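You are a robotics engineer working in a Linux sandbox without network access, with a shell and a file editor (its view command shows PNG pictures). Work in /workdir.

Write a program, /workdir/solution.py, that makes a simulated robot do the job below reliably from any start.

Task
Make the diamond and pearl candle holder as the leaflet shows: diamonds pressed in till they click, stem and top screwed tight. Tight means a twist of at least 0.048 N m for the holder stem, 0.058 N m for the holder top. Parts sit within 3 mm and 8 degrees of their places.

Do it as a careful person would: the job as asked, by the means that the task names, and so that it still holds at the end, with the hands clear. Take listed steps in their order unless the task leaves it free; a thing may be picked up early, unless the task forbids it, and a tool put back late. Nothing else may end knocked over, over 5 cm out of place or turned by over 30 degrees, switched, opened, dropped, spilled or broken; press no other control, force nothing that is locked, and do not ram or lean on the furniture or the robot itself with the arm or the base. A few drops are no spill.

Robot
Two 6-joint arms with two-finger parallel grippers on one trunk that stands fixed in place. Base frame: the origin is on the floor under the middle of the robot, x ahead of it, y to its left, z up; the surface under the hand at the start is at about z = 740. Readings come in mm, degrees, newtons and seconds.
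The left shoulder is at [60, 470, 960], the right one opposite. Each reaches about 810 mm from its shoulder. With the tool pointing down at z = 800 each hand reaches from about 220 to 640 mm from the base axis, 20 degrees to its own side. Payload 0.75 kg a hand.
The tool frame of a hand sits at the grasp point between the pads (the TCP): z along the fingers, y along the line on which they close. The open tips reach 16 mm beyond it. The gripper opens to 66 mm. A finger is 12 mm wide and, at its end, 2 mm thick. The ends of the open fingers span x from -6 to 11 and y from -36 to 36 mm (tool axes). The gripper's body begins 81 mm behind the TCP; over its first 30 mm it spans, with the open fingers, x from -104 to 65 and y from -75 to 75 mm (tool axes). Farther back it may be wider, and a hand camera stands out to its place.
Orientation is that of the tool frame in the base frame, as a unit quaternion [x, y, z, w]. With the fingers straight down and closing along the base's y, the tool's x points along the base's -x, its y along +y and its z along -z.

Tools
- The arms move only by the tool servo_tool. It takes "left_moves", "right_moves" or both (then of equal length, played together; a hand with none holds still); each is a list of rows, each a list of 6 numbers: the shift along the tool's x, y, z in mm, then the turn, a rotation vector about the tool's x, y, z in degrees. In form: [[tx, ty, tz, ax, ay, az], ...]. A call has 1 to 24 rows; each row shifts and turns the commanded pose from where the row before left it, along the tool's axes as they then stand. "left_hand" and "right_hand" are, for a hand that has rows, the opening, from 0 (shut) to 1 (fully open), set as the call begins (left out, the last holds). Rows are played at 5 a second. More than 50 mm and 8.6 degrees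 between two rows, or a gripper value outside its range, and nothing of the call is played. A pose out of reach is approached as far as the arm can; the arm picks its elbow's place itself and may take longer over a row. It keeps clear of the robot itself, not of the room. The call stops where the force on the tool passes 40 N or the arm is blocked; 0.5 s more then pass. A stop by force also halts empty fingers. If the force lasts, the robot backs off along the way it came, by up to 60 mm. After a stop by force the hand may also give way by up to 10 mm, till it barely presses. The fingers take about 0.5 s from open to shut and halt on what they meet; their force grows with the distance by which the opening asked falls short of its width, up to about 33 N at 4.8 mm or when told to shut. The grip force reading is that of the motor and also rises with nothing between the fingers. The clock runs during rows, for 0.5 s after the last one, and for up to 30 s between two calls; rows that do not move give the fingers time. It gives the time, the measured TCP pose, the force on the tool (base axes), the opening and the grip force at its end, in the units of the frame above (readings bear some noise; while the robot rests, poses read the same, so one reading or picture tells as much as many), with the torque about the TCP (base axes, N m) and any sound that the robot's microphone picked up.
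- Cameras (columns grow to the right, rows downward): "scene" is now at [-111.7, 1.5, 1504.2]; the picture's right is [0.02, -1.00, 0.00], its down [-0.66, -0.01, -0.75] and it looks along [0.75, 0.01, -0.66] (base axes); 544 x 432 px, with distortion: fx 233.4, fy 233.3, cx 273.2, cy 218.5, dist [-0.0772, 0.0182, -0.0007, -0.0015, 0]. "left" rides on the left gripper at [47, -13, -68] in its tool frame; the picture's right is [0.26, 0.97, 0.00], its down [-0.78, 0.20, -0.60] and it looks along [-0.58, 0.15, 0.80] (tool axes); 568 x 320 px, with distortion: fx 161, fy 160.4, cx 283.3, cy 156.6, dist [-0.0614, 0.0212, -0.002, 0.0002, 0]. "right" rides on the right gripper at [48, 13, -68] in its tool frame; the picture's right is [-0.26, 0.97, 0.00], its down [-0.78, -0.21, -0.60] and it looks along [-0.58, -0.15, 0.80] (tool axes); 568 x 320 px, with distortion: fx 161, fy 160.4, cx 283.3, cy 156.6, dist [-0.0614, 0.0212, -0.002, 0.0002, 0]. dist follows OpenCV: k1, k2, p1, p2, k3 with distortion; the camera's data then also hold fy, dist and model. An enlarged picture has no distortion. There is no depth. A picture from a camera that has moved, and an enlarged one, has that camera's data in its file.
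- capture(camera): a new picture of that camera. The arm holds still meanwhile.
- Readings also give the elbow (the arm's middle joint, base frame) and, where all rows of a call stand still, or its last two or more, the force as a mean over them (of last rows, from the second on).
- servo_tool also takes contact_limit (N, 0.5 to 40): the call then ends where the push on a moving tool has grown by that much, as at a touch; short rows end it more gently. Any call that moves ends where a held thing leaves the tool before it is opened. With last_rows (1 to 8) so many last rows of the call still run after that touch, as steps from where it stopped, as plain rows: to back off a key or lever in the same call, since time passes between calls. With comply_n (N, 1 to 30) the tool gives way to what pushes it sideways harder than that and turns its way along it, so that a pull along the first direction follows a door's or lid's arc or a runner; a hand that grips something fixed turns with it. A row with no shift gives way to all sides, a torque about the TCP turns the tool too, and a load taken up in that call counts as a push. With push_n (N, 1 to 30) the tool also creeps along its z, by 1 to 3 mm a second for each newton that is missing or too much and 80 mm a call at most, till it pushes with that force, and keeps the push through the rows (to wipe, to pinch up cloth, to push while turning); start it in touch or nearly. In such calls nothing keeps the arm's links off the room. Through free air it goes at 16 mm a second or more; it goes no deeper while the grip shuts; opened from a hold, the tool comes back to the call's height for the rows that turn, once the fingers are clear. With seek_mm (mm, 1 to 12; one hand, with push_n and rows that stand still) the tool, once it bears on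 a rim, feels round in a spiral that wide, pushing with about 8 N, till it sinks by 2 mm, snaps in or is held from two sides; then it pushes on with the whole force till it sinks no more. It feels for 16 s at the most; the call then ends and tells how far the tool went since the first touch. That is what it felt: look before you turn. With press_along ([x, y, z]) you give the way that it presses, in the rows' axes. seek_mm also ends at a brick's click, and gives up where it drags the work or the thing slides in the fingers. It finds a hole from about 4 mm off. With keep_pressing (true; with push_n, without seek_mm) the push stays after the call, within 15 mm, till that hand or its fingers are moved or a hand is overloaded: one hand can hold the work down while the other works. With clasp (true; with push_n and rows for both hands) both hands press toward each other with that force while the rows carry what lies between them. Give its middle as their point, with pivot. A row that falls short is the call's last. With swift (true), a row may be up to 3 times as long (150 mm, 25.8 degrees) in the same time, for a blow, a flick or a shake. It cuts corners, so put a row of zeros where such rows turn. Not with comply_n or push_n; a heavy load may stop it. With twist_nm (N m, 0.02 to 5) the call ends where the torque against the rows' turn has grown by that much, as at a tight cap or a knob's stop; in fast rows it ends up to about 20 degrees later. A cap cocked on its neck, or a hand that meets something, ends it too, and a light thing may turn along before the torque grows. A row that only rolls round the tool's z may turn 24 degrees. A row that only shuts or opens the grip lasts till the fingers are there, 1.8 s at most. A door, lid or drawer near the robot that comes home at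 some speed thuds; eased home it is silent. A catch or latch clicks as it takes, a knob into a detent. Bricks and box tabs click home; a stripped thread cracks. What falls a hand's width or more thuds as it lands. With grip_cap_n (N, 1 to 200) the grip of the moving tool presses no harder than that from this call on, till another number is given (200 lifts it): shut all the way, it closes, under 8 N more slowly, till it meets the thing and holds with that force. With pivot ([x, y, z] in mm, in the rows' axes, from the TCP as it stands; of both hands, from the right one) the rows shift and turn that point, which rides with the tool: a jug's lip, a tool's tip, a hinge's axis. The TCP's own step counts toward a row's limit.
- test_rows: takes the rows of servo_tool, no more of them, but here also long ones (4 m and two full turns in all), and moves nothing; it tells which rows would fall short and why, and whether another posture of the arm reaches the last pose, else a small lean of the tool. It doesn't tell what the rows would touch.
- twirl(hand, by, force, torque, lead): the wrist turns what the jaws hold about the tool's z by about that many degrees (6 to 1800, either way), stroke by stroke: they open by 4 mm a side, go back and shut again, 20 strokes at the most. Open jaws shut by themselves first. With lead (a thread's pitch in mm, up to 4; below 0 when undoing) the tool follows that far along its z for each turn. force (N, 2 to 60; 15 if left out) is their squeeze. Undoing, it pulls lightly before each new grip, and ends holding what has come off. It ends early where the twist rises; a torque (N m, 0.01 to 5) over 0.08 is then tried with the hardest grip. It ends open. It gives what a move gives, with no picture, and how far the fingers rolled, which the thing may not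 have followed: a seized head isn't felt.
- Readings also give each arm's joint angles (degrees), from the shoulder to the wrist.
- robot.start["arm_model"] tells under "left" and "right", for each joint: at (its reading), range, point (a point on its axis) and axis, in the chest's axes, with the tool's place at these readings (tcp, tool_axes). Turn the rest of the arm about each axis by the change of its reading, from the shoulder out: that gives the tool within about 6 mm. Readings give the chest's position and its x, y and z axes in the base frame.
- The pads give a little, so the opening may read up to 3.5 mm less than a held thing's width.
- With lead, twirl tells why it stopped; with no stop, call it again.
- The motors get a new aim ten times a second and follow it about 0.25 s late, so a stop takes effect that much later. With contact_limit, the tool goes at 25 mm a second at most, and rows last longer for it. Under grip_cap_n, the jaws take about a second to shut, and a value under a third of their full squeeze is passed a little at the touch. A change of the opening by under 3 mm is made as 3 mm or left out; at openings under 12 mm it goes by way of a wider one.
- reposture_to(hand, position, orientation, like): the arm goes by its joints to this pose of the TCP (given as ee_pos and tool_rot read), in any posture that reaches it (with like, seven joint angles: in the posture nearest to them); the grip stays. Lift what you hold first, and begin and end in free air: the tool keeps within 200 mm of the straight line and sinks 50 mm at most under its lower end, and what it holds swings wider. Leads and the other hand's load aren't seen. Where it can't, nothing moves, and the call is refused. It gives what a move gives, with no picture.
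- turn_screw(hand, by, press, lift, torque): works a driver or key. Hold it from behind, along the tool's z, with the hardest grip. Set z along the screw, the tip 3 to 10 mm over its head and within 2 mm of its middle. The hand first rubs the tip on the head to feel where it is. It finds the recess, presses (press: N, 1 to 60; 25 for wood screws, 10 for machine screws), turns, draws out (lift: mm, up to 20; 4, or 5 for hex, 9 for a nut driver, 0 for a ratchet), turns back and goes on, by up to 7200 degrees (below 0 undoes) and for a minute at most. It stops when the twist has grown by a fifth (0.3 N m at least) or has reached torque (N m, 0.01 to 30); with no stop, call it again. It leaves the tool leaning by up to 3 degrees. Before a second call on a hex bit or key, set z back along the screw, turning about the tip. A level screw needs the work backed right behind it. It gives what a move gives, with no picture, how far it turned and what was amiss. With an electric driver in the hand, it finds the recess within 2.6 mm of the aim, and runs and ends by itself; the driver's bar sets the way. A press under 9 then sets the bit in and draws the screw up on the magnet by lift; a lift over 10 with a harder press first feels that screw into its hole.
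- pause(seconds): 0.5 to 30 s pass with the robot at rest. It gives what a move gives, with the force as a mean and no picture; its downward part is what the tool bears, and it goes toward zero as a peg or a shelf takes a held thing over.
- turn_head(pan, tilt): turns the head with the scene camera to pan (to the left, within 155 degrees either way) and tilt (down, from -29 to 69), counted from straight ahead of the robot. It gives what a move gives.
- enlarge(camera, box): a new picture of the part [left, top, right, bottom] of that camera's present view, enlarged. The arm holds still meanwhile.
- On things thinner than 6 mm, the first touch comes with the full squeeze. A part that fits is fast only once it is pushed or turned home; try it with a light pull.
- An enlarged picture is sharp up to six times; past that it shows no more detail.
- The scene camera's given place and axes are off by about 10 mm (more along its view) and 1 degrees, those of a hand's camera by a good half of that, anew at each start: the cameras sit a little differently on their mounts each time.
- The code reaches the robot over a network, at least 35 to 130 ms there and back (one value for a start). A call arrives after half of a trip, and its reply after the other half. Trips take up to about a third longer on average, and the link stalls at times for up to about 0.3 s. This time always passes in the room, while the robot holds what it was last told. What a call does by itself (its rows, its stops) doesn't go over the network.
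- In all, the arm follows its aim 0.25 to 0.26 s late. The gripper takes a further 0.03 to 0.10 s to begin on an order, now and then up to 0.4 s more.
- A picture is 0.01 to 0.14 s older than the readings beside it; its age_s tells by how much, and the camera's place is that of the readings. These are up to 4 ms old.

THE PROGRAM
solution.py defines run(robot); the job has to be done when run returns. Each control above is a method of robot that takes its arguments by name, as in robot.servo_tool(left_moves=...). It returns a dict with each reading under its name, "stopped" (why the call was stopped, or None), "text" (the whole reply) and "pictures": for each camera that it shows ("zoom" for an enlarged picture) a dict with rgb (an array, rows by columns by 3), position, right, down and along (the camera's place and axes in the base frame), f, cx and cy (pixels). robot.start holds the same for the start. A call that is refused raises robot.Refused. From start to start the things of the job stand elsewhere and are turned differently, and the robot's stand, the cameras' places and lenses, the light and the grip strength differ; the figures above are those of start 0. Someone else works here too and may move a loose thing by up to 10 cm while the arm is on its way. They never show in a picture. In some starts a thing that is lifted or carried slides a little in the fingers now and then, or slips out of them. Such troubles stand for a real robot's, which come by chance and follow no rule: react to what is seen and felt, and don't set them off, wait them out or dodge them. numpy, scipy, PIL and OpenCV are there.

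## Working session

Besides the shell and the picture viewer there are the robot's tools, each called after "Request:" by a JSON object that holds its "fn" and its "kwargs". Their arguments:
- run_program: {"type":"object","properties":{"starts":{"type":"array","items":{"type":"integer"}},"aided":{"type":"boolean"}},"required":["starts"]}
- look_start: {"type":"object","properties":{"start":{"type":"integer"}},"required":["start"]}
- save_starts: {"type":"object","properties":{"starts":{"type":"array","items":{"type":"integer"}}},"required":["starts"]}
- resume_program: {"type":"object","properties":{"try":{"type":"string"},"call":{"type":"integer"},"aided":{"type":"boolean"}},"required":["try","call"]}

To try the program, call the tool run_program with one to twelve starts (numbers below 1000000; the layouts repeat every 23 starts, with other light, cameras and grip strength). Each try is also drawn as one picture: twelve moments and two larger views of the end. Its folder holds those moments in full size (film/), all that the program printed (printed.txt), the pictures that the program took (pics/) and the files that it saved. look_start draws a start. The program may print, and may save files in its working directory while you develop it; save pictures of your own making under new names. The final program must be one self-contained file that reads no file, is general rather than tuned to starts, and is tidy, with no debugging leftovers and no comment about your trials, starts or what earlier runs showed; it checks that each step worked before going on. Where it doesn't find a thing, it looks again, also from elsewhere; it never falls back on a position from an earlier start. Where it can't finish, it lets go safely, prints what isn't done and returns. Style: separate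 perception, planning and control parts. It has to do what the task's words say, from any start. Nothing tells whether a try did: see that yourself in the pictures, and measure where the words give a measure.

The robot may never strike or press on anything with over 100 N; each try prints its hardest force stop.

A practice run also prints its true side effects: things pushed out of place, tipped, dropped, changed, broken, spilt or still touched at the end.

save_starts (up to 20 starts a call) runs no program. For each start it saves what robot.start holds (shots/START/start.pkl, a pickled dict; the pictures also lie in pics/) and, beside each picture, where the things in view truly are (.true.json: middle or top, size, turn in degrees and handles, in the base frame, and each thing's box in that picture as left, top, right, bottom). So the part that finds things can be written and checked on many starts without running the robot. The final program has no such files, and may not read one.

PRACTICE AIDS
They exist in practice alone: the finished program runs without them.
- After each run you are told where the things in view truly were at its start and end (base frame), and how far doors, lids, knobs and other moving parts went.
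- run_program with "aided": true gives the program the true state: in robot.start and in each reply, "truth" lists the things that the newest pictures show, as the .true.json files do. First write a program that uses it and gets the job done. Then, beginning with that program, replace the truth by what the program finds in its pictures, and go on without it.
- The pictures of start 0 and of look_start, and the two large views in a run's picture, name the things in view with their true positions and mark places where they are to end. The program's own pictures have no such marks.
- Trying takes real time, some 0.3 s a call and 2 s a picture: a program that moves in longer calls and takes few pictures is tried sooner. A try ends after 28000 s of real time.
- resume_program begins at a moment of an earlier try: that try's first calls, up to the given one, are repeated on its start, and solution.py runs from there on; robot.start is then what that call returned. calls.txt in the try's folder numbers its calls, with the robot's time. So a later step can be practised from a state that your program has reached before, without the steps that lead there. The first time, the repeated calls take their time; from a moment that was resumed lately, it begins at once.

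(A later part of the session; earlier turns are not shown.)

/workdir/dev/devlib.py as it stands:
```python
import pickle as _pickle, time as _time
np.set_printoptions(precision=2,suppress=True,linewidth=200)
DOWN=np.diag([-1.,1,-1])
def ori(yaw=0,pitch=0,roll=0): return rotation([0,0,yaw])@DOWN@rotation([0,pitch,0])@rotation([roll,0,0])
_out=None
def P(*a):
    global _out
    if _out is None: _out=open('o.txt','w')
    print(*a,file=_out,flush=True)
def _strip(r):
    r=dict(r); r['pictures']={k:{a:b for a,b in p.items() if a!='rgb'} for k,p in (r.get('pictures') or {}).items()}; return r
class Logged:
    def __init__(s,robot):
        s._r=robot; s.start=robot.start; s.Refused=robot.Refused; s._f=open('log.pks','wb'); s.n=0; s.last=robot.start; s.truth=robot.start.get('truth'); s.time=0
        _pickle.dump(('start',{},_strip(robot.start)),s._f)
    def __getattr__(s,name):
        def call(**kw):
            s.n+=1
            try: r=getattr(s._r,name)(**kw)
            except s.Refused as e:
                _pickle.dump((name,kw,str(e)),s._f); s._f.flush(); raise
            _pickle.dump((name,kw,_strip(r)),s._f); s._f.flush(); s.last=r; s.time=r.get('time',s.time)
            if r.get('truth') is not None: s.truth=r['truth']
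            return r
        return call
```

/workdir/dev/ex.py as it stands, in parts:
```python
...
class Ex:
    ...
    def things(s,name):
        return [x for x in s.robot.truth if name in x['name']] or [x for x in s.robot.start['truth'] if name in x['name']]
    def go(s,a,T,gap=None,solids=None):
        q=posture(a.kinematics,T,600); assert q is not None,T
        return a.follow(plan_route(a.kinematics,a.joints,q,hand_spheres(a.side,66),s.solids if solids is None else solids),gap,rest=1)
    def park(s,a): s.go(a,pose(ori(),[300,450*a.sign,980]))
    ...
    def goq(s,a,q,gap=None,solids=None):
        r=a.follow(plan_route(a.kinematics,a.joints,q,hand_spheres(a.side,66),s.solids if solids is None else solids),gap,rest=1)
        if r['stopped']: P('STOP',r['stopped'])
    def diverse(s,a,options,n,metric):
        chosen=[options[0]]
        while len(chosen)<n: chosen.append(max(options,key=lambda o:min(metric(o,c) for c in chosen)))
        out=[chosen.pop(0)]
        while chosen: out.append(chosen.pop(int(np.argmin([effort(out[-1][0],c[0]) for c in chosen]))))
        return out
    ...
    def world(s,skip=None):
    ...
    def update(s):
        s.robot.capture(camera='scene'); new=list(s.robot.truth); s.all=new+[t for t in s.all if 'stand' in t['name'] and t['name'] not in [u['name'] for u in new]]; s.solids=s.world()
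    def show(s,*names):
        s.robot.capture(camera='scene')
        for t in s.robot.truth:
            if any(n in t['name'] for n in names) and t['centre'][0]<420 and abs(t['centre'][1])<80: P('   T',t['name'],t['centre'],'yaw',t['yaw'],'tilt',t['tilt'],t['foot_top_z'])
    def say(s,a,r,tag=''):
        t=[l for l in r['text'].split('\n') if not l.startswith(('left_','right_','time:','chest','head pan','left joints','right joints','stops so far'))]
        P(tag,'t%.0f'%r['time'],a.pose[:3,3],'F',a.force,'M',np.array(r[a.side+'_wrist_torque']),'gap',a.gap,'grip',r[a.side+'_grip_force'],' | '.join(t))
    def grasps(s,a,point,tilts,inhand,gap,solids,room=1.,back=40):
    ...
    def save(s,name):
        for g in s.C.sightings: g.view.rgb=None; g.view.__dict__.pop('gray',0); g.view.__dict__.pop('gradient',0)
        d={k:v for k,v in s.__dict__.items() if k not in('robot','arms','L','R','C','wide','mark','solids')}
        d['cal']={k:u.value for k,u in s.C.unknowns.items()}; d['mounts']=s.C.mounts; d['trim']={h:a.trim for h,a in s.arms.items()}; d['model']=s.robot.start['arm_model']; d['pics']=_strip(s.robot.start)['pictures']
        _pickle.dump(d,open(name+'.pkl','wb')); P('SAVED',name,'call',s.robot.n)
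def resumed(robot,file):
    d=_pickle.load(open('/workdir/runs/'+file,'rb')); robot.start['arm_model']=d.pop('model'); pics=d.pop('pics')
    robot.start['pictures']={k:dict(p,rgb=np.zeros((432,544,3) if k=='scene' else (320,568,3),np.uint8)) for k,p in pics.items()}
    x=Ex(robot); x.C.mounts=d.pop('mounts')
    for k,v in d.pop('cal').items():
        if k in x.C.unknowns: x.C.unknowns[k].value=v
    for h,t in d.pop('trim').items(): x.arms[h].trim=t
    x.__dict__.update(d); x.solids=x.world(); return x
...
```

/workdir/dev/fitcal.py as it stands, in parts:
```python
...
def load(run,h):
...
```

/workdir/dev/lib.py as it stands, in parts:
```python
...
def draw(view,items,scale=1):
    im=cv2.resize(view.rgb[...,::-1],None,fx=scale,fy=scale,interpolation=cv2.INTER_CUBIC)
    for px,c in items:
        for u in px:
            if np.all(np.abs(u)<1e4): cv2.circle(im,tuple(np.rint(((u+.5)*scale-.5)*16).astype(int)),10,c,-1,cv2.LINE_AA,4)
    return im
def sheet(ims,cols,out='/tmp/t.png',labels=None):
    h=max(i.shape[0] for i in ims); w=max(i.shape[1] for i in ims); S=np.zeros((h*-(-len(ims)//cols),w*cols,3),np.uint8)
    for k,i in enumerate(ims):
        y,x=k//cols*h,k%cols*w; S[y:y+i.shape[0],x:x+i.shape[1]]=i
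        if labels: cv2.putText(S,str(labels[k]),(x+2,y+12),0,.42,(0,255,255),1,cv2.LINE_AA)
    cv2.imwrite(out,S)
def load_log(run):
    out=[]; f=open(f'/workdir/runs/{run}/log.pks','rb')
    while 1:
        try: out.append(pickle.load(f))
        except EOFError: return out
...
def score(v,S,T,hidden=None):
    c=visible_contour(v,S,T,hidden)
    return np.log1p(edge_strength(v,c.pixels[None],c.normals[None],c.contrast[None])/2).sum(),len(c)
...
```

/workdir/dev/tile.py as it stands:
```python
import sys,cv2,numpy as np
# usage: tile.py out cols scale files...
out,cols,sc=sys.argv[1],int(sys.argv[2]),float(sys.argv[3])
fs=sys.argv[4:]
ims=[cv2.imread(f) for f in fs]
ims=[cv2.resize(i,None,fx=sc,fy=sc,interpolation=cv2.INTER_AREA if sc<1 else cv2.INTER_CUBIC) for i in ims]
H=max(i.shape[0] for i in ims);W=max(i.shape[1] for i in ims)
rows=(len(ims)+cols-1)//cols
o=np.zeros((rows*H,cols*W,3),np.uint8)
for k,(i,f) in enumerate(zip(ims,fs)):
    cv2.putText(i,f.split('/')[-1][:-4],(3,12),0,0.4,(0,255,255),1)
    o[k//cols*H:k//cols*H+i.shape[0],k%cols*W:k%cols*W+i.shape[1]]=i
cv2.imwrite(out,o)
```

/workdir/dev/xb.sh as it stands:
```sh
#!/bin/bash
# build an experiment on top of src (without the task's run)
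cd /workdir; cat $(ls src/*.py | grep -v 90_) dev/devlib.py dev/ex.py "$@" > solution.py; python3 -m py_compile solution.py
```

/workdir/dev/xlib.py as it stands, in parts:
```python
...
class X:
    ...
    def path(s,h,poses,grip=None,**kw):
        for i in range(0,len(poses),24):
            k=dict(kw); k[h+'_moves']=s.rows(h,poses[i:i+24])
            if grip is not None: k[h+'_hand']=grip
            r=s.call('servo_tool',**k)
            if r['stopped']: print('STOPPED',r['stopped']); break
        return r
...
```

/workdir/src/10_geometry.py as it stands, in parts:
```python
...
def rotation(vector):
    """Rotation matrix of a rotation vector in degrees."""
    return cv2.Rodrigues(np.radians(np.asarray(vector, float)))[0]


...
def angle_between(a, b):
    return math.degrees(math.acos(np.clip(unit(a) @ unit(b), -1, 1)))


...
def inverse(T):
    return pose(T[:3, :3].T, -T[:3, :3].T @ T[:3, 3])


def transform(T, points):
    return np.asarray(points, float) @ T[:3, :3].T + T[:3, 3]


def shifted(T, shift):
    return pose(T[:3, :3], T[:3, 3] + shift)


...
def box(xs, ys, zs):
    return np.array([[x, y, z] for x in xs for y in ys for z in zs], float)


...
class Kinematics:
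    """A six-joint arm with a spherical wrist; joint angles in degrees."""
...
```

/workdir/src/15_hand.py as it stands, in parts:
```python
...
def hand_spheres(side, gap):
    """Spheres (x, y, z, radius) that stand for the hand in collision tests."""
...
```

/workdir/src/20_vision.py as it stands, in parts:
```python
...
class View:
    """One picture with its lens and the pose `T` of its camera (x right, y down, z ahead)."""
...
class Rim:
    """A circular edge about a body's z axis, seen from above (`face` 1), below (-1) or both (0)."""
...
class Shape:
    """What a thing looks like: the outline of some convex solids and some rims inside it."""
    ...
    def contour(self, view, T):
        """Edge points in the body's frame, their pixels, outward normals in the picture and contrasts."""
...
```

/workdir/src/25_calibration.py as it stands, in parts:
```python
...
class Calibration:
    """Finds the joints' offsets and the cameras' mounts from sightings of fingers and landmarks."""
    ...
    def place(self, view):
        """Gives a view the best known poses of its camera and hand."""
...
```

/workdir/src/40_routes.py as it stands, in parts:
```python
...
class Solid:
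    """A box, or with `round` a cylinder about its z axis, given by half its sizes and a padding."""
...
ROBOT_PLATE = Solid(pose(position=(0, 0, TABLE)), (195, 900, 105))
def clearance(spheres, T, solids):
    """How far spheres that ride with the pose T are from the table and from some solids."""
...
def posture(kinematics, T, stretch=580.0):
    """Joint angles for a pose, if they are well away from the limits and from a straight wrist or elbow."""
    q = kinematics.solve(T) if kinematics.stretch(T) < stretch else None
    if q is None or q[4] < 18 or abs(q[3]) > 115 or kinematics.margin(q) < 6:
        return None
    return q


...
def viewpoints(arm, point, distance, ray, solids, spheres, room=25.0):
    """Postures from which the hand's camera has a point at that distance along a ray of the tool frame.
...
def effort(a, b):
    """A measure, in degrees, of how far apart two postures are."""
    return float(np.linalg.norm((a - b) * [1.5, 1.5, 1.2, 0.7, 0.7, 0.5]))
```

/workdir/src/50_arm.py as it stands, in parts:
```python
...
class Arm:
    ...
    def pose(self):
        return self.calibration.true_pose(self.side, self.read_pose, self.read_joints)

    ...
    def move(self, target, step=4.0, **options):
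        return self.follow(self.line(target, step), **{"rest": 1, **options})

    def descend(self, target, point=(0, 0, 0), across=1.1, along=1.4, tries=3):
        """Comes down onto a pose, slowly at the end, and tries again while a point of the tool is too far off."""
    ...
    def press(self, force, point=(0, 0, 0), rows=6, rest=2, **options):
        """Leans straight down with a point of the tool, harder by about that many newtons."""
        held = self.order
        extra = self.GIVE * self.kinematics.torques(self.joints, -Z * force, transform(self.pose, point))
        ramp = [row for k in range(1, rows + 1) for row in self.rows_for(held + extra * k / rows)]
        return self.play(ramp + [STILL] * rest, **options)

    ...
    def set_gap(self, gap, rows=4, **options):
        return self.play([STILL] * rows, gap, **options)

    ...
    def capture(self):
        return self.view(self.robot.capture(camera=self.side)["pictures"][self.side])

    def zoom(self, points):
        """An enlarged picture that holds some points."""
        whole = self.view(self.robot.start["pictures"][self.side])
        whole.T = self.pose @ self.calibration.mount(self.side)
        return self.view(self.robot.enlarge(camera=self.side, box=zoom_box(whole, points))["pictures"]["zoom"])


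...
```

Request:
{"fn": "resume_program", "kwargs": {"try": "021_start3", "call": 329, "aided": true}}

```text
start 3: the program ran to its end; ended at 619 s after 115 calls; force stops 0; side effects: none; picture: runs/023_start3/film.png
truly, at the start (base frame, mm): holder foot middle [469.0, -4.0, 749.0], turned -172.0 degrees; large white pearl middle [493.0, -123.0, 762.0], turned -108.0 degrees; large pink pearl middle [587.0, -206.0, 762.0], turned -138.0 degrees; large white pearl middle [483.0, -356.0, 750.0], turned 44.0 degrees; pearl band middle [584.0, -313.0, 755.0], turned 134.0 degrees; votive candle middle [506.0, -267.0, 779.0], turned 104.0 degrees; large diamond middle [599.0, 356.0, 749.0], turned -87.0 degrees; large diamond middle [465.0, 220.0, 761.0], turned -90.0 degrees; large diamond middle [465.0, 168.0, 761.0], turned -90.0 degrees; large diamond middle [457.0, 335.0, 749.0], turned 53.0 degrees; large diamond middle [626.0, 168.0, 753.0], turned -34.0 degrees; large diamond middle [515.0, 168.0, 761.0], turned -90.0 degrees; holder stem middle [575.0, 220.0, 793.0], turned -90.0 degrees; holder top middle [520.0, 107.0, 764.0], turned -113.0 degrees; pearl stand middle [535.0, -203.0, 750.0], turned -85.0 degrees; diamond stand middle [520.0, 220.0, 747.0], turned -90.0 degrees
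truly, at the end (base frame, mm): holder foot middle [326.0, 1.0, 749.0], turned 179.0 degrees; large white pearl middle [325.0, 1.0, 778.0], turned -91.0 degrees; large pink pearl middle [326.0, 1.0, 799.0], turned -109.0 degrees; large white pearl middle [343.0, -10.0, 766.0], turned 69.0 degrees; pearl band middle [584.0, -313.0, 755.0], turned 134.0 degrees; votive candle middle [506.0, -267.0, 779.0], turned 104.0 degrees; large diamond middle [599.0, 356.0, 749.0], turned -87.0 degrees; large diamond middle [342.0, 27.0, 763.0], turned -171.0 degrees; large diamond middle [311.0, 28.0, 764.0], turned -155.0 degrees; large diamond middle [457.0, 335.0, 749.0], turned 53.0 degrees; large diamond middle [515.0, 168.0, 761.0], turned -90.0 degrees; holder stem middle [326.0, 1.0, 794.0], turned 157.0 degrees; holder top middle [520.0, 107.0, 764.0], turned -113.0 degrees; diamond stand middle [520.0, 220.0, 747.0], turned -90.0 degrees; candle holder leaflet middle [771.0, 28.0, 873.0], turned -86.0 degrees; pearl stand middle [535.0, -203.0, 750.0], turned -85.0 degrees
```

```bash
cd /workdir; cut -c1-200 runs/023_start3/o.txt
```

```text
stem {'name': 'holder stem', 'centre': [330.0, 4.0, 794.0], 'size': [18.0, 18.0, 89.0], 'yaw': 160.0, 'tilt': 0, 'foot_top_z': [749.0, 839.0]}
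grasp (0, 200, 2.7999999999999545)
down t484 [ 490.94 -123.22  771.54] F [-2.1 -0.9  2.3] M [ 0.03 -0.17  0.03] gap 35.9 grip 0.0 
[ 489.71 -124.2   770.5 ]
shut t487 [ 491.09 -124.53  771.18] F [-4.14 -3.3   3.26] M [ 0.18 -0.14  0.01] gap 21.5 grip 33.3 
held [2.3  0.   8.68]
lift t489 [ 489.57 -124.15  816.68] F [ 1.25  0.85 -5.29] M [ 0.15 -0.15  0.  ] gap 21.5 grip 32.9 
above t495 [328.67   2.73 859.3 ] F [1.4 2.4 3.7] M [-0.19  0.03  0.  ] gap 21.5 grip 33.2 
[328.22   2.51 859.68]
   T large white pearl [331.0, 4.0, 851.0] yaw -87.0 tilt 0 [841.0, 862.0]
   T holder stem [330.0, 4.0, 794.0] yaw 160.0 tilt 0 [749.0, 839.0]
846 t497 [327.9   1.2 853.5] F [-1.5 -1.3  2.9] M [-0.17  0.12  0.01] gap 21.5 grip 33.2 
842 t498 [327.76   2.24 849.8 ] F [0.5 0.8 2.5] M [-0.2   0.08  0.05] gap 21.5 grip 33.0 
838 t499 [328.05   2.76 848.09] F [2.1 3.5 7.6] M [-0.27  0.13  0.04] gap 21.5 grip 33.0 
834 t500 [328.33   2.89 844.48] F [-0.1 -1.2  3.6] M [-0.22  0.12  0.06] gap 21.5 grip 32.5 
828 t502 [328.01   2.3  836.37] F [0.8 0.3 4.2] M [-0.15  0.2  -0.01] gap 21.5 grip 32.7 
815 t504 [328.03   2.8  823.83] F [-0.6 -1.3  5.7] M [-0.13  0.18  0.  ] gap 21.5 grip 32.9 
800 t506 [327.74   2.54 808.69] F [-0.1 -1.1  4.3] M [-0.18  0.14 -0.01] gap 21.5 grip 33.2 
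779 t508 [328.07   2.47 787.54] F [-0.3 -0.1  4.1] M [-0.16  0.17 -0.03] gap 21.5 grip 32.4 
   T holder foot [330.0, 4.0, 749.0] yaw -179.0 tilt 0 [740.0, 758.0]
   T large white pearl [330.0, 5.0, 779.0] yaw -87.0 tilt 2 [768.0, 791.0]
   T holder stem [330.0, 4.0, 794.0] yaw 160.0 tilt 0 [749.0, 839.0]
open t510 [328.05   2.17 785.84] F [-1.39 -2.73  2.79] M [-0.05  0.14 -0.03] gap 30.3 grip 0.1 
   T holder foot [330.0, 4.0, 749.0] yaw -179.0 tilt 0 [740.0, 758.0]
   T large white pearl [329.0, 4.0, 778.0] yaw -85.0 tilt 0 [767.0, 788.0]
   T holder stem [330.0, 4.0, 794.0] yaw 160.0 tilt 0 [749.0, 839.0]
SAVED p0 call 43
grasp (10, 190, 2.1789755467215173)
down t528 [ 582.22 -206.48  769.87] F [ 0.5 -0.4  2.8] M [-0.06  0.23 -0.04] gap 35.9 grip 0.1 
[ 582.24 -206.84  769.77]
shut t530 [ 582.18 -206.6   769.64] F [2.84 1.49 4.77] M [-0.16  0.11  0.01] gap 22.2 grip 33.1 
held [3.52 0.   7.88]
lift t533 [ 582.69 -206.93  816.31] F [ 1.8   1.01 -5.68] M [ 0.04 -0.19  0.  ] gap 22.2 grip 33.4 
above t540 [327.54  -0.04 858.86] F [1.1 1.6 3.5] M [-0.15  0.2   0.01] gap 22.2 grip 33.1 
[326.9    0.28 858.14]
   T large white pearl [329.0, 4.0, 778.0] yaw -85.0 tilt 0 [767.0, 788.0]
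   T large pink pearl [331.0, 4.0, 852.0] yaw -98.0 tilt 0 [842.0, 863.0]
   T holder stem [330.0, 4.0, 794.0] yaw 160.0 tilt 0 [749.0, 839.0]
846 t542 [327.26  -0.48 853.44] F [0.1 1.6 4.3] M [-0.2   0.12 -0.01] gap 22.2 grip 32.8 
842 t543 [327.32  -0.07 848.32] F [0.6 0.8 2.8] M [-0.14  0.16  0.01] gap 22.2 grip 32.9 
838 t544 [326.76   0.13 842.38] F [1.9 3.3 2.4] M [-0.14  0.1   0.  ] gap 22.2 grip 32.6 
834 t545 [326.86   0.33 842.18] F [0.3 1.4 3.6] M [-0.17  0.11  0.01] gap 22.2 grip 33.0 
828 t546 [326.66   0.67 837.48] F [-0.6 -0.8  4.6] M [-0.2   0.2   0.02] gap 22.2 grip 33.0 
815 t548 [326.69   0.6  821.99] F [-0.3  0.9  4.6] M [-0.18  0.13  0.  ] gap 22.2 grip 33.1 
800 t550 [326.59  -0.02 806.75] F [0.7 1.5 3.6] M [-0.13  0.12 -0.01] gap 22.2 grip 32.9 
800 t551 [326.39  -0.45 805.45] F [-5.4 -9.6  2. ] M [ 0.19 -0.04 -0.03] gap 22.2 grip 32.8 
   T holder foot [330.0, 4.0, 749.0] yaw -179.0 tilt 0 [740.0, 758.0]
   T large white pearl [330.0, 4.0, 778.0] yaw -85.0 tilt 0 [767.0, 789.0]
   T large pink pearl [330.0, 4.0, 799.0] yaw -98.0 tilt 0 [788.0, 810.0]
   T holder stem [330.0, 4.0, 794.0] yaw 160.0 tilt 0 [749.0, 839.0]
open t553 [326.61  -0.45 804.65] F [-4.21 -7.26  2.26] M [-0.15  0.01  0.01] gap 30.3 grip 0.1 
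   T holder foot [330.0, 4.0, 749.0] yaw -179.0 tilt 0 [740.0, 758.0]
   T large white pearl [330.0, 4.0, 778.0] yaw -85.0 tilt 0 [767.0, 788.0]
   T large pink pearl [330.0, 4.0, 799.0] yaw -98.0 tilt 0 [788.0, 809.0]
   T holder stem [330.0, 4.0, 794.0] yaw 160.0 tilt 0 [749.0, 839.0]
SAVED p1 call 72
grasp (0, 130, 2.7999999999999545)
down t570 [ 480.56 -353.91  757.28] F [0.2 0.3 2. ] M [ 0.04  0.19 -0.02] gap 35.9 grip 0.1 
[ 480.75 -353.32  758.5 ]
shut t572 [ 481.63 -353.8   756.96] F [2.91 0.44 6.41] M [-0.16  0.25  0.08] gap 21.5 grip 33.6 
held [2.54 0.   6.47]
lift t575 [ 480.64 -353.66  804.61] F [ 1.52  0.21 -5.73] M [ 0.15 -0.18 -0.06] gap 21.5 grip 32.8 
above t584 [328.23   3.6  857.42] F [ 8.7 14.2 -2.3] M [-0.15  0.13  0.01] gap 21.5 grip 32.9 
[327.44   3.96 857.46]
   T large white pearl [330.0, 4.0, 778.0] yaw -85.0 tilt 0 [767.0, 788.0]
   T large pink pearl [330.0, 4.0, 799.0] yaw -98.0 tilt 0 [788.0, 809.0]
   T large white pearl [332.0, 4.0, 852.0] yaw 94.0 tilt 1 [841.0, 863.0]
   T holder stem [330.0, 4.0, 794.0] yaw 160.0 tilt 0 [749.0, 839.0]
846 t585 [329.3    5.42 854.7 ] F [2.6 4.5 8.1] M [-0.25  0.13  0.  ] gap 21.5 grip 32.4 
842 t586 [329.19   5.08 854.68] F [-1.1 -0.9  9.3] M [ 0.06 -0.09  0.01] gap 21.5 grip 33.0 
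838 t588 [329.87   5.2  853.89] F [ 2.2  3.  17.8] M [-0.25  0.17  0.02] gap 21.5 grip 32.9 
834 t590 [331.88   3.74 844.29] F [-1.  -5.5 14.3] M [ 0.22 -0.11 -0.02] gap 21.1 grip 32.8 
828 t592 [332.05   3.86 844.09] F [-0.8 -6.3 18.3] M [ 0.1  -0.29  0.03] gap 21.1 grip 32.8 
821 t594 [333.83   3.85 840.06] F [ 7.8  5.  18.7] M [-0.3  -0.06  0.05] gap 21.8 grip 33.9 
   T holder foot [330.0, 4.0, 751.0] yaw -179.0 tilt 2 [740.0, 761.0]
   T large white pearl [328.0, 4.0, 779.0] yaw -85.0 tilt 2 [769.0, 790.0]
   T large pink pearl [328.0, 4.0, 800.0] yaw -98.0 tilt 2 [789.0, 812.0]
   T large white pearl [342.0, 1.0, 828.0] yaw 90.0 tilt 89 [815.0, 840.0]
   T holder stem [328.0, 4.0, 796.0] yaw 160.0 tilt 2 [751.0, 841.0]
open t595 [318.74   3.3  815.43] F [0.86 0.55 2.5 ] M [ 0.14 -0.13  0.02] gap 30.0 grip 0.0 
   T holder foot [326.0, 1.0, 749.0] yaw 179.0 tilt 0 [740.0, 758.0]
   T large white pearl [325.0, 1.0, 778.0] yaw -91.0 tilt 0 [767.0, 788.0]
   T large pink pearl [326.0, 1.0, 799.0] yaw -109.0 tilt 0 [788.0, 809.0]
   T large white pearl [343.0, -10.0, 766.0] yaw 69.0 tilt 78 [748.0, 783.0]
   T holder stem [326.0, 1.0, 794.0] yaw 157.0 tilt 0 [749.0, 839.0]
SAVED p2 call 102
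SAVED p3 call 115
```

```bash
cd /workdir; ls runs/023_start3/pics/*zoom.png | wc -l; python3 dev/tile.py /tmp/t.png 4 0.8 $(ls runs/023_start3/pics/*zoom.png | head -20)
```

```text
24
```

View /tmp/t.png

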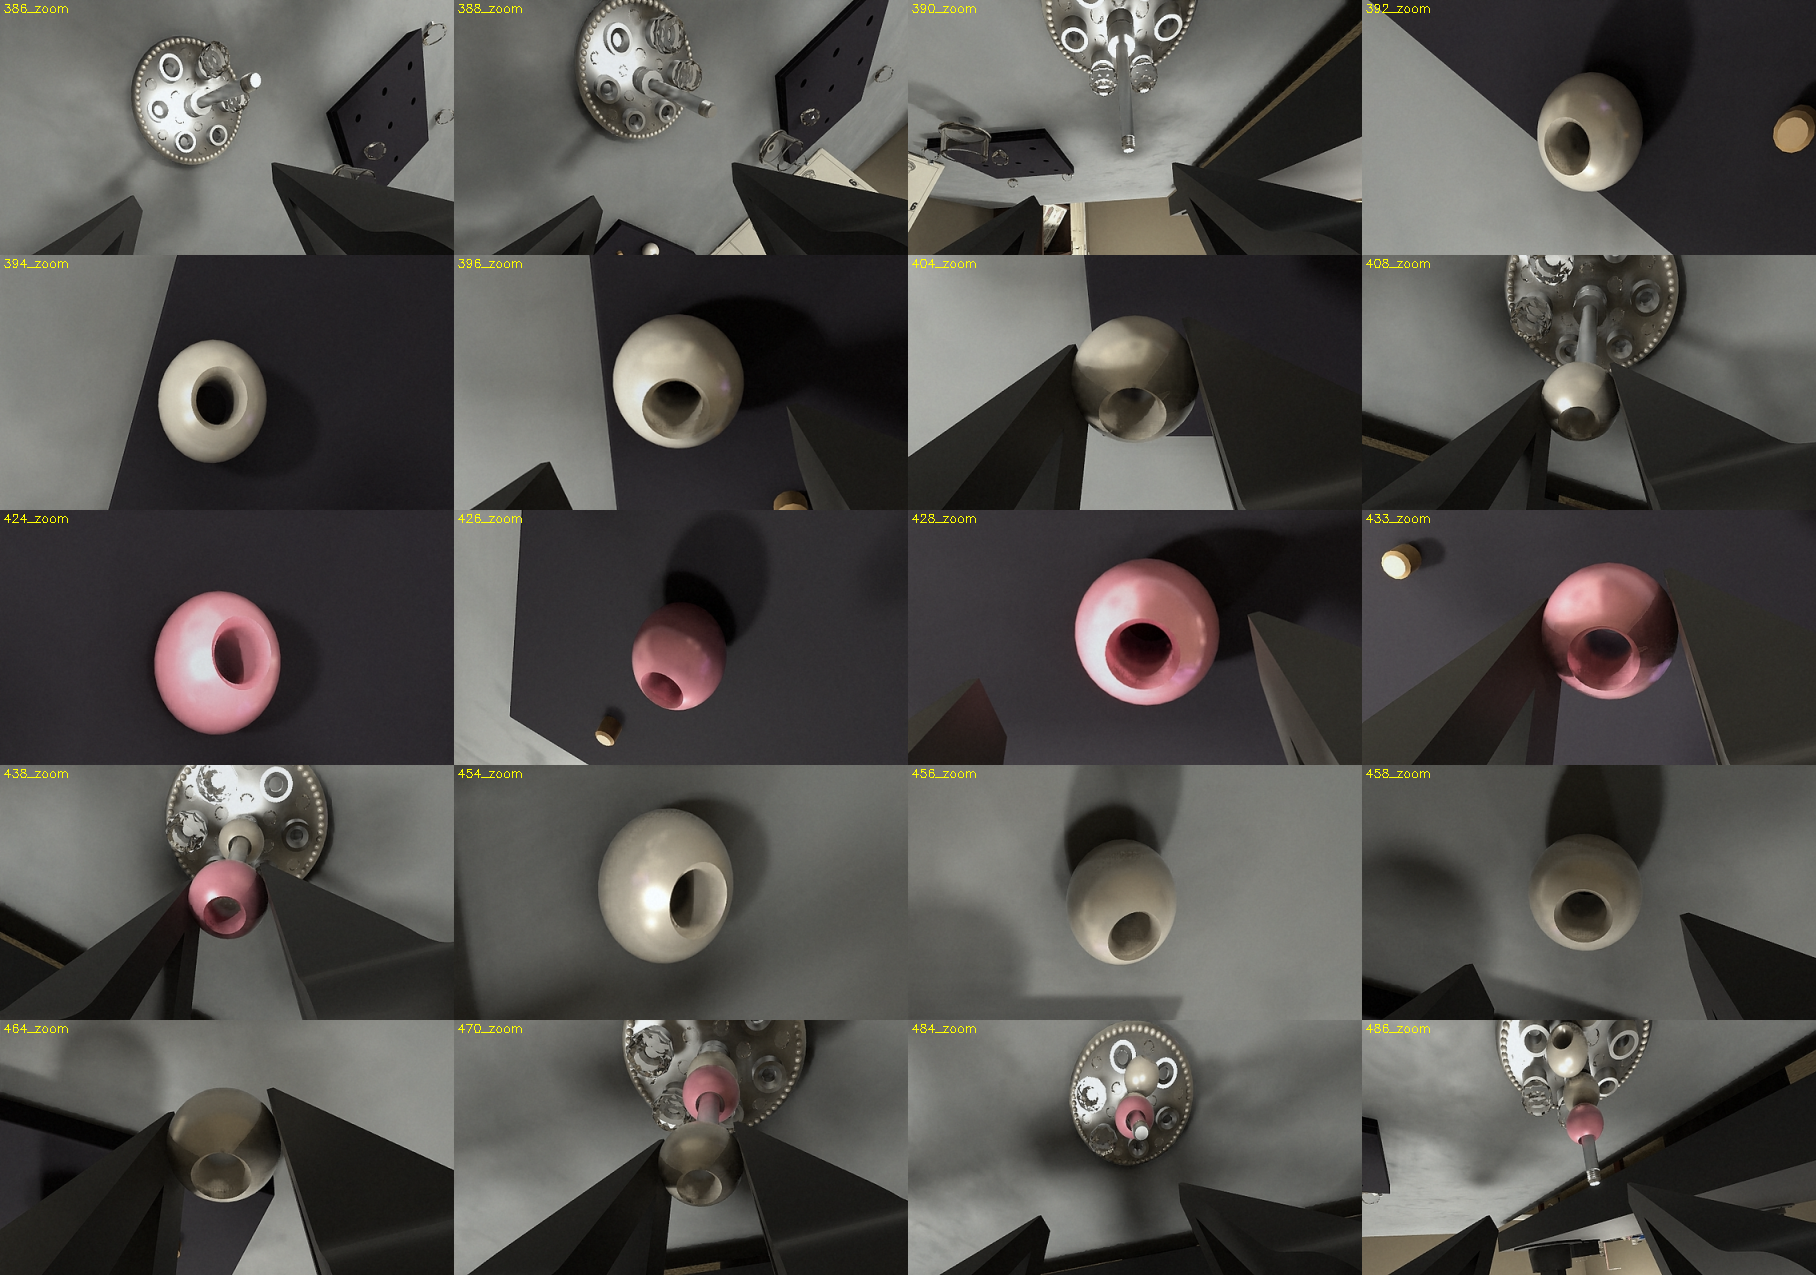

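```bash
cd /workdir; sed -n '325,334p;396,404p' runs/023_start3/calls.txt | cut -c1-150; wc -l runs/023_start3/calls.txt;  python3 dev/tile.py /tmp/t.png 2 1.2 $(ls runs/023_start3/pics/*zoom.png | tail -4)
```

```text
325 450.7 s servo_tool
326 450.8 s capture
327 451.6 s servo_tool
328 453.9 s servo_tool
329 454.0 s capture
330 454.8 s reposture_to
331 456.7 s servo_tool
332 456.8 s capture
333 460.6 s servo_tool
334 460.7 s capture
396 551.4 s servo_tool
397 551.5 s capture
398 553.1 s servo_tool
399 553.2 s capture
400 555.6 s servo_tool
401 555.7 s capture
402 559.5 s servo_tool
403 559.6 s enlarge
404 564.1 s servo_tool
444 runs/023_start3/calls.txt
```

View /tmp/t.png

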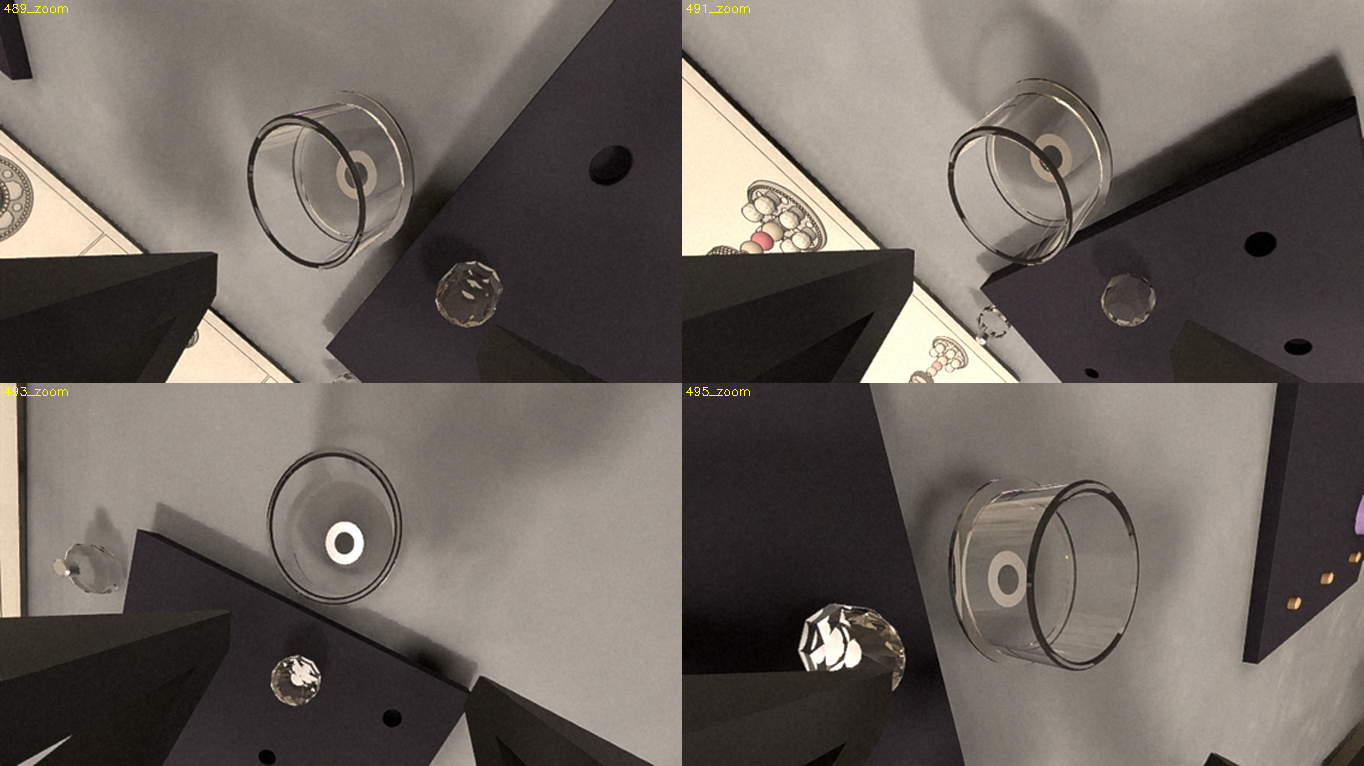

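```bash
cd /workdir; ls runs/023_start3/pics | head -8; cat >> dev/lib.py <<'E'
def state_views(run,pkl):
    # views of a run, placed with the calibration saved in a state file
    d=pickle.load(open('/workdir/runs/'+pkl,'rb')); L=load_log(run)
    st=dict(L[0][2]); st['arm_model']=d['model']; st['pictures']={k:dict(p,rgb=np.zeros((432,544,3) if k=='scene' else (320,568,3),np.uint8)) for k,p in d['pics'].items()}
    C=Calibration(st); C.mounts=d['mounts']
    for k,v in d['cal'].items():
        if k in C.unknowns: C.unknowns[k].value=v
    fs=[f for f in sorted(glob.glob(f'/workdir/runs/{run}/pics/*.png'),key=lambda f:int(os.path.basename(f).split('_')[0]))]
    n=sum(1 for a,kw,r in L[1:] if not isinstance(r,str) and r['pictures']); fs=fs[-n:]; out=[]; last=st; k=0
    for i,(a,kw,r) in enumerate(L):
        if isinstance(r,str) or i==0: continue
        if 'left_ee_pos' in r: last=r
        if r['pictures']:
            f=fs[k]; k+=1; h=kw['camera']; p=dict(list(r['pictures'].values())[0],rgb=cv2.imread(f)[...,::-1].copy())
            v=View(p,h) if h=='scene' else View(p,h,np.array(last[h+'_ee_pos']),np.array(last[h+'_joint angles'])[Kinematics.JOINTS],last[h+'_finger_gap'])
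            v.i=i; v.zoomed=a=='enlarge'; v.truth=r.get('truth'); v.file=f; v.n=int(os.path.basename(f).split('_')[0]); out.append(C.place(v))
    return C,out
E
cat > dev/t7.py <<'E'
exec(open('/workdir/dev/lib.py').read())
C,vs=state_views('023_start3','023_start3/p3.pkl'); V={v.n:v for v in vs}
cup=[V[n] for n in(489,491,493,495)]
T=pose(position=(520,107,740))
def make(ro,ri,h,rf,hf,rb,rh,hb):
    return Shape([],[Rim(ro,h),Rim(ri,h),Rim(rf,hf),Rim(rb,hb),Rim(rh,hb)],spacing=1.)
p=dict(ro=22.5,ri=20.5,h=48,rf=26,hf=14,rb=7,rh=3.7,hb=12)
# triangulate rings one by one
for name,r0,h0,dr,dh in(('outer',22,48,3,3),('flange',26,14,2,7),('boss',7,12,1.5,7),('hole',3.7,12,1,7),('floor',20,16,2,7)):
    res=[]
    for r in np.arange(r0-dr,r0+dr+.01,.2):
        for h in np.arange(h0-dh,h0+dh+.01,.5):
            S=Shape([],[Rim(r,h)],spacing=r/25); a=np.sum([score(v,S,T) for v in cup],0); res.append((a[0]/a[1],r,h))
    res.sort(reverse=True); print(name,[tuple(np.round(x,2).tolist()) for x in res[:6]])
S=make(**p); sheet([draw(v,[(S.contour(v,T).pixels,(0,255,0))],1.5) for v in cup],2)
E
python3 dev/t7.py
```

```text
378_scene.json
378_scene.png
381_scene.json
381_scene.png
383_scene.json
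383_scene.png
386_zoom.json
386_zoom.png
outer [(2.37, 20.6, 45.5), (2.37, 23.0, 46.0), (2.34, 20.4, 46.0), (2.33, 23.2, 46.0), (2.33, 20.4, 45.5), (2.32, 20.6, 46.0)]
flange [(1.43, 24.0, 20.0), (1.36, 25.2, 16.5), (1.35, 25.8, 18.0), (1.34, 25.6, 16.0), (1.34, 24.0, 20.5), (1.34, 25.8, 17.5)]
boss [(2.3, 8.3, 11.5), (2.27, 8.5, 11.5), (2.24, 8.3, 11.0), (2.22, 8.3, 12.0), (2.21, 8.1, 11.5), (2.2, 8.5, 11.0)]
hole [(2.44, 4.5, 11.5), (2.39, 4.7, 11.5), (2.39, 4.5, 12.0), (2.39, 4.3, 11.0), (2.39, 4.5, 11.0), (2.38, 4.3, 11.5)]
floor [(1.28, 22.0, 20.0), (1.26, 21.2, 17.5), (1.26, 22.0, 16.5), (1.26, 21.8, 16.5), (1.25, 22.0, 16.0), (1.25, 22.0, 19.5)]
```

View /tmp/t.png

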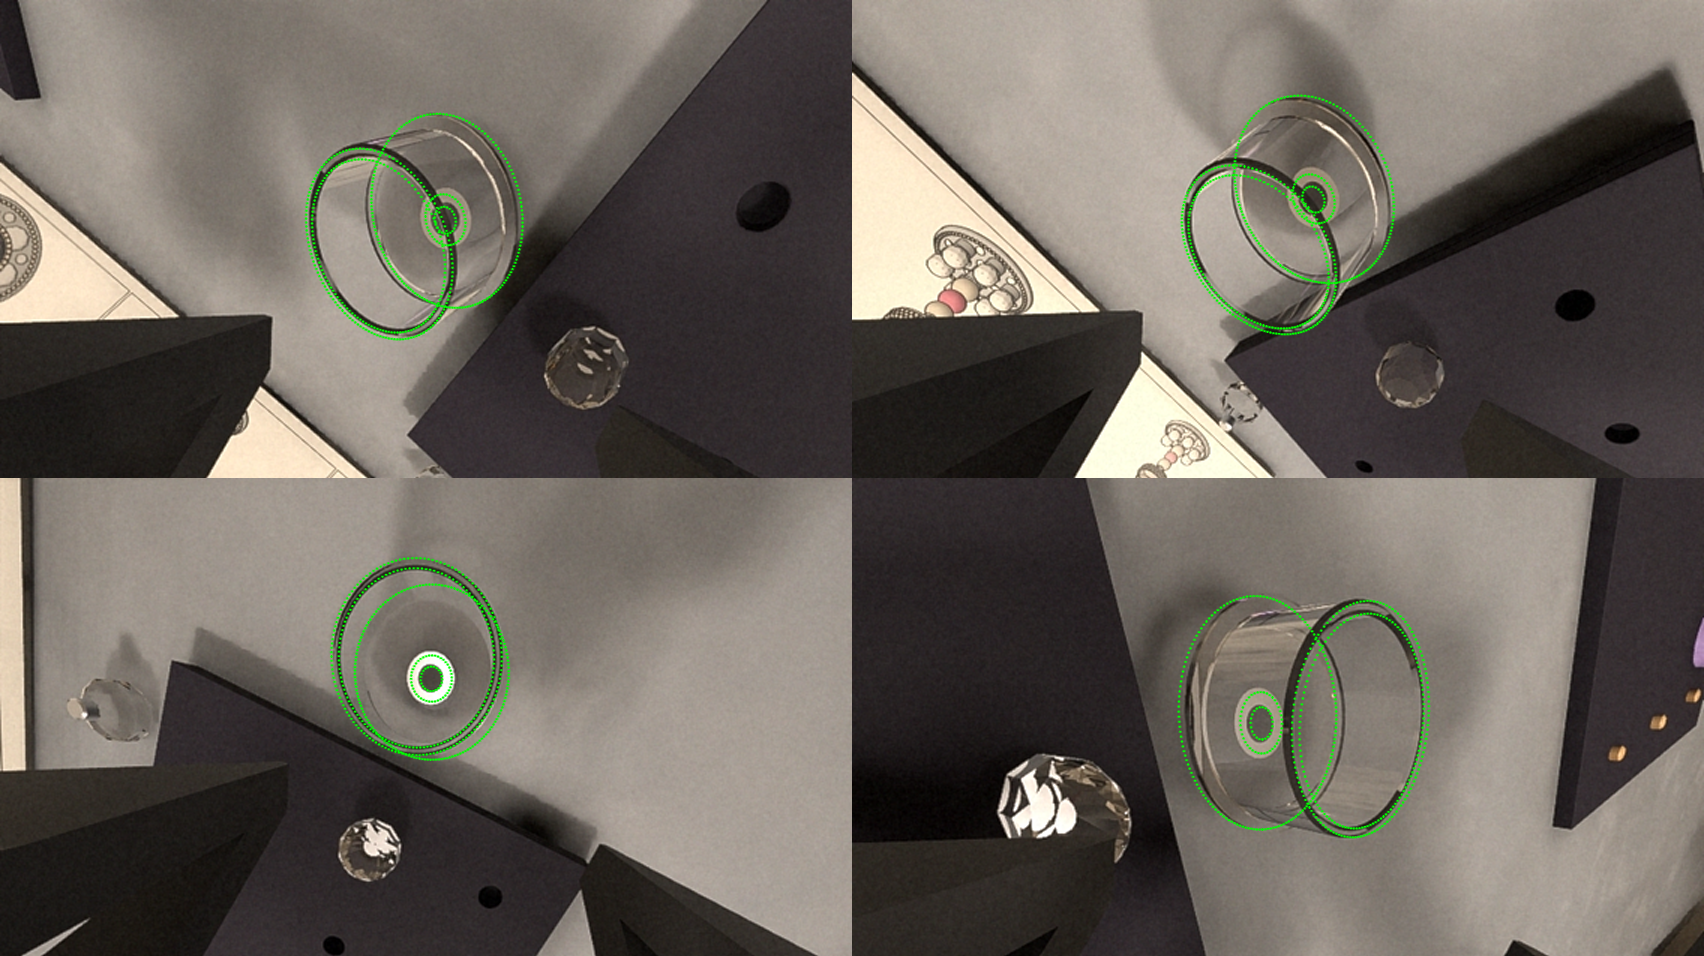

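```bash
cd /workdir; cat >> dev/ex.py <<'E'
def _views(x,a,c,rad,n=2,d=130):
    o=viewpoints(a,c,d,(-.15,0,1),x.solids,hand_spheres(a.side,66),15)
    for q,_ in x.diverse(a,o[:40],n,lambda u,v:angle_between(u[1],v[1])):
        x.goq(a,q,66); a.zoom(c+box(*[(-rad,rad)]*3))
def _carry(x,a,held,P_,down,gap):
    best=[]
    for yaw in range(0,360,10):
        T=pose(rotation([0,0,yaw]),P_)@inverse(held); q=posture(a.kinematics,T); q2=posture(a.kinematics,shifted(T,-Z*down))
        if q is not None and q2 is not None and clearance(hand_spheres(a.side,gap),shifted(T,-Z*down),[ROBOT_PLATE])>5: best.append((effort(q,a.joints),T,yaw))
    G=min(best,key=lambda b:b[0])[1]
    x.go(a,shifted(G,Z*15),None,[Solid(s.T,s.half,s.round,45) for s in x.solids[2:]]+x.solids[:2]); a.descend(G,held[:3,3]); return G
def _near(x,name,p):
    x.robot.capture(camera='scene'); o=[t for t in x.robot.truth if name in t['name']]
    return min(o,key=lambda t:np.linalg.norm(np.array(t['centre'])-p)) if o else None
def _align(x,a,G,held,name,xy):
    for k in range(2):
        t=_near(x,name,(G@held)[:3,3])
        if t is None: P('unseen'); break
        e=np.r_[xy-np.array(t['centre'][:2]),0]; P('align',t['centre'],t['tilt'],e)
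        if np.abs(e).max()<.6: break
        G=shifted(G,e+(a.pose@held-G@held)[:3,3]*[1,1,0]); a.descend(G,held[:3,3])
    return G
E
cat > dev/e17.py <<'E'
def run(robot):
    x=resumed(robot,'023_start3/p1.pkl'); r=x.robot; L,R=x.L,x.R; F=x.F
    S=np.array([330,4,839.]); t=min(x.things('white pearl'),key=lambda t:t['centre'][2]); c=np.array(t['centre']); c[2]+=.5
    G=x.grasps(R,c,(0,),np.array([3.5,0,8]),36,x.world(c))
    x.go(R,shifted(G,Z*35),36); R.descend(G); R.set_gap(0,5); held=inverse(R.pose)@pose(position=c); held[1,3]=0; R.move(shifted(G,Z*45),6)
    G=_carry(x,R,held,S+Z*22,45,30); R.zoom(S+box(*[(-25,25)]*3)); G=_align(x,R,G,held,'pearl',S[:2]); R.zoom(S+box(*[(-25,25)]*3))
    x.say(R,R.move(shifted(G,-Z*38),2.5),'on'); R.set_gap(30); x.show('pearl','stem','foot'); R.move(shifted(G,Z*20),10); x.update(); _views(x,R,S-Z*10,25,3,130); x.park(R); x.save('t0')
    t=x.things('top')[0]; c=np.array(t['centre']); g=c+Z*14
    G=x.grasps(L,g,(0,10,-10,20,-20,30,-30),np.array([3.5,0,6]),62,x.world(c))
    x.go(L,shifted(G,Z*35),62); L.zoom(c+box(*[(-35,35)]*3)); x.say(L,L.descend(G),'down'); P(G[:3,3])
    x.say(L,L.set_gap(0,8,grip_cap_n=15),'shut'); held=inverse(L.pose)@pose(position=c-Z*24); P('held',held[:3,3])
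    x.say(L,L.move(shifted(G,Z*45),6,rest=2),'lift'); L.zoom(transform(L.pose@held,box((-30,30),(-30,30),(0,48))))
    G=_carry(x,L,held,S+Z*8,15,60); L.zoom(S+box(*[(-40,40)]*3)); G=_align(x,L,G,held,'top',S[:2]); L.zoom(S+box(*[(-40,40)]*3))
    for z in(2,0,-2,-4,-6,-8):
        x.say(L,L.move(shifted(G,Z*(z-8)),3),z); x.show('top','foot')
    x.say(L,L.press(5,held[:3,3]),'press'); x.show('top','foot'); L.press(-5,held[:3,3],1,0); x.say(L,L.set_gap(58),'open'); x.show('top','foot'); L.move(shifted(G,Z*40),10); x.show('top','foot'); x.update(); _views(x,L,S+Z*15,40,3,150); x.save('t1')
E
dev/xb.sh dev/e17.py
```

```text
(no output)
```

Request:
{"fn": "resume_program", "kwargs": {"try": "023_start3", "call": 401, "aided": true}}

```text
start 3: the program ran to its end; ended at 653 s after 79 calls; force stops 0; side effects: none; picture: runs/024_start3/film.png
truly, at the start (base frame, mm): holder foot middle [469.0, -4.0, 749.0], turned -172.0 degrees; large white pearl middle [493.0, -123.0, 762.0], turned -108.0 degrees; large pink pearl middle [587.0, -206.0, 762.0], turned -138.0 degrees; large white pearl middle [483.0, -356.0, 750.0], turned 44.0 degrees; pearl band middle [584.0, -313.0, 755.0], turned 134.0 degrees; votive candle middle [506.0, -267.0, 779.0], turned 104.0 degrees; large diamond middle [599.0, 356.0, 749.0], turned -87.0 degrees; large diamond middle [465.0, 220.0, 761.0], turned -90.0 degrees; large diamond middle [465.0, 168.0, 761.0], turned -90.0 degrees; large diamond middle [457.0, 335.0, 749.0], turned 53.0 degrees; large diamond middle [626.0, 168.0, 753.0], turned -34.0 degrees; large diamond middle [515.0, 168.0, 761.0], turned -90.0 degrees; holder stem middle [575.0, 220.0, 793.0], turned -90.0 degrees; holder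 top middle [520.0, 107.0, 764.0], turned -113.0 degrees; pearl stand middle [535.0, -203.0, 750.0], turned -85.0 degrees; diamond stand middle [520.0, 220.0, 747.0], turned -90.0 degrees
truly, at the end (base frame, mm): holder foot middle [330.0, 4.0, 749.0], turned -179.0 degrees; large white pearl middle [329.0, 4.0, 778.0], turned -85.0 degrees; pearl band middle [584.0, -313.0, 755.0], turned 134.0 degrees; votive candle middle [506.0, -267.0, 779.0], turned 104.0 degrees; large diamond middle [599.0, 356.0, 749.0], turned -87.0 degrees; large diamond middle [345.0, 31.0, 763.0], turned -168.0 degrees; large diamond middle [314.0, 30.0, 764.0], turned -151.0 degrees; large diamond middle [626.0, 168.0, 753.0], turned -34.0 degrees; large diamond middle [515.0, 168.0, 761.0], turned -90.0 degrees; holder stem middle [330.0, 4.0, 794.0], turned 160.0 degrees; holder top middle [330.0, 4.0, 858.0], turned -112.0 degrees; pearl stand middle [535.0, -203.0, 750.0], turned -85.0 degrees; diamond stand middle [520.0, 220.0, 747.0], turned -90.0 degrees
```

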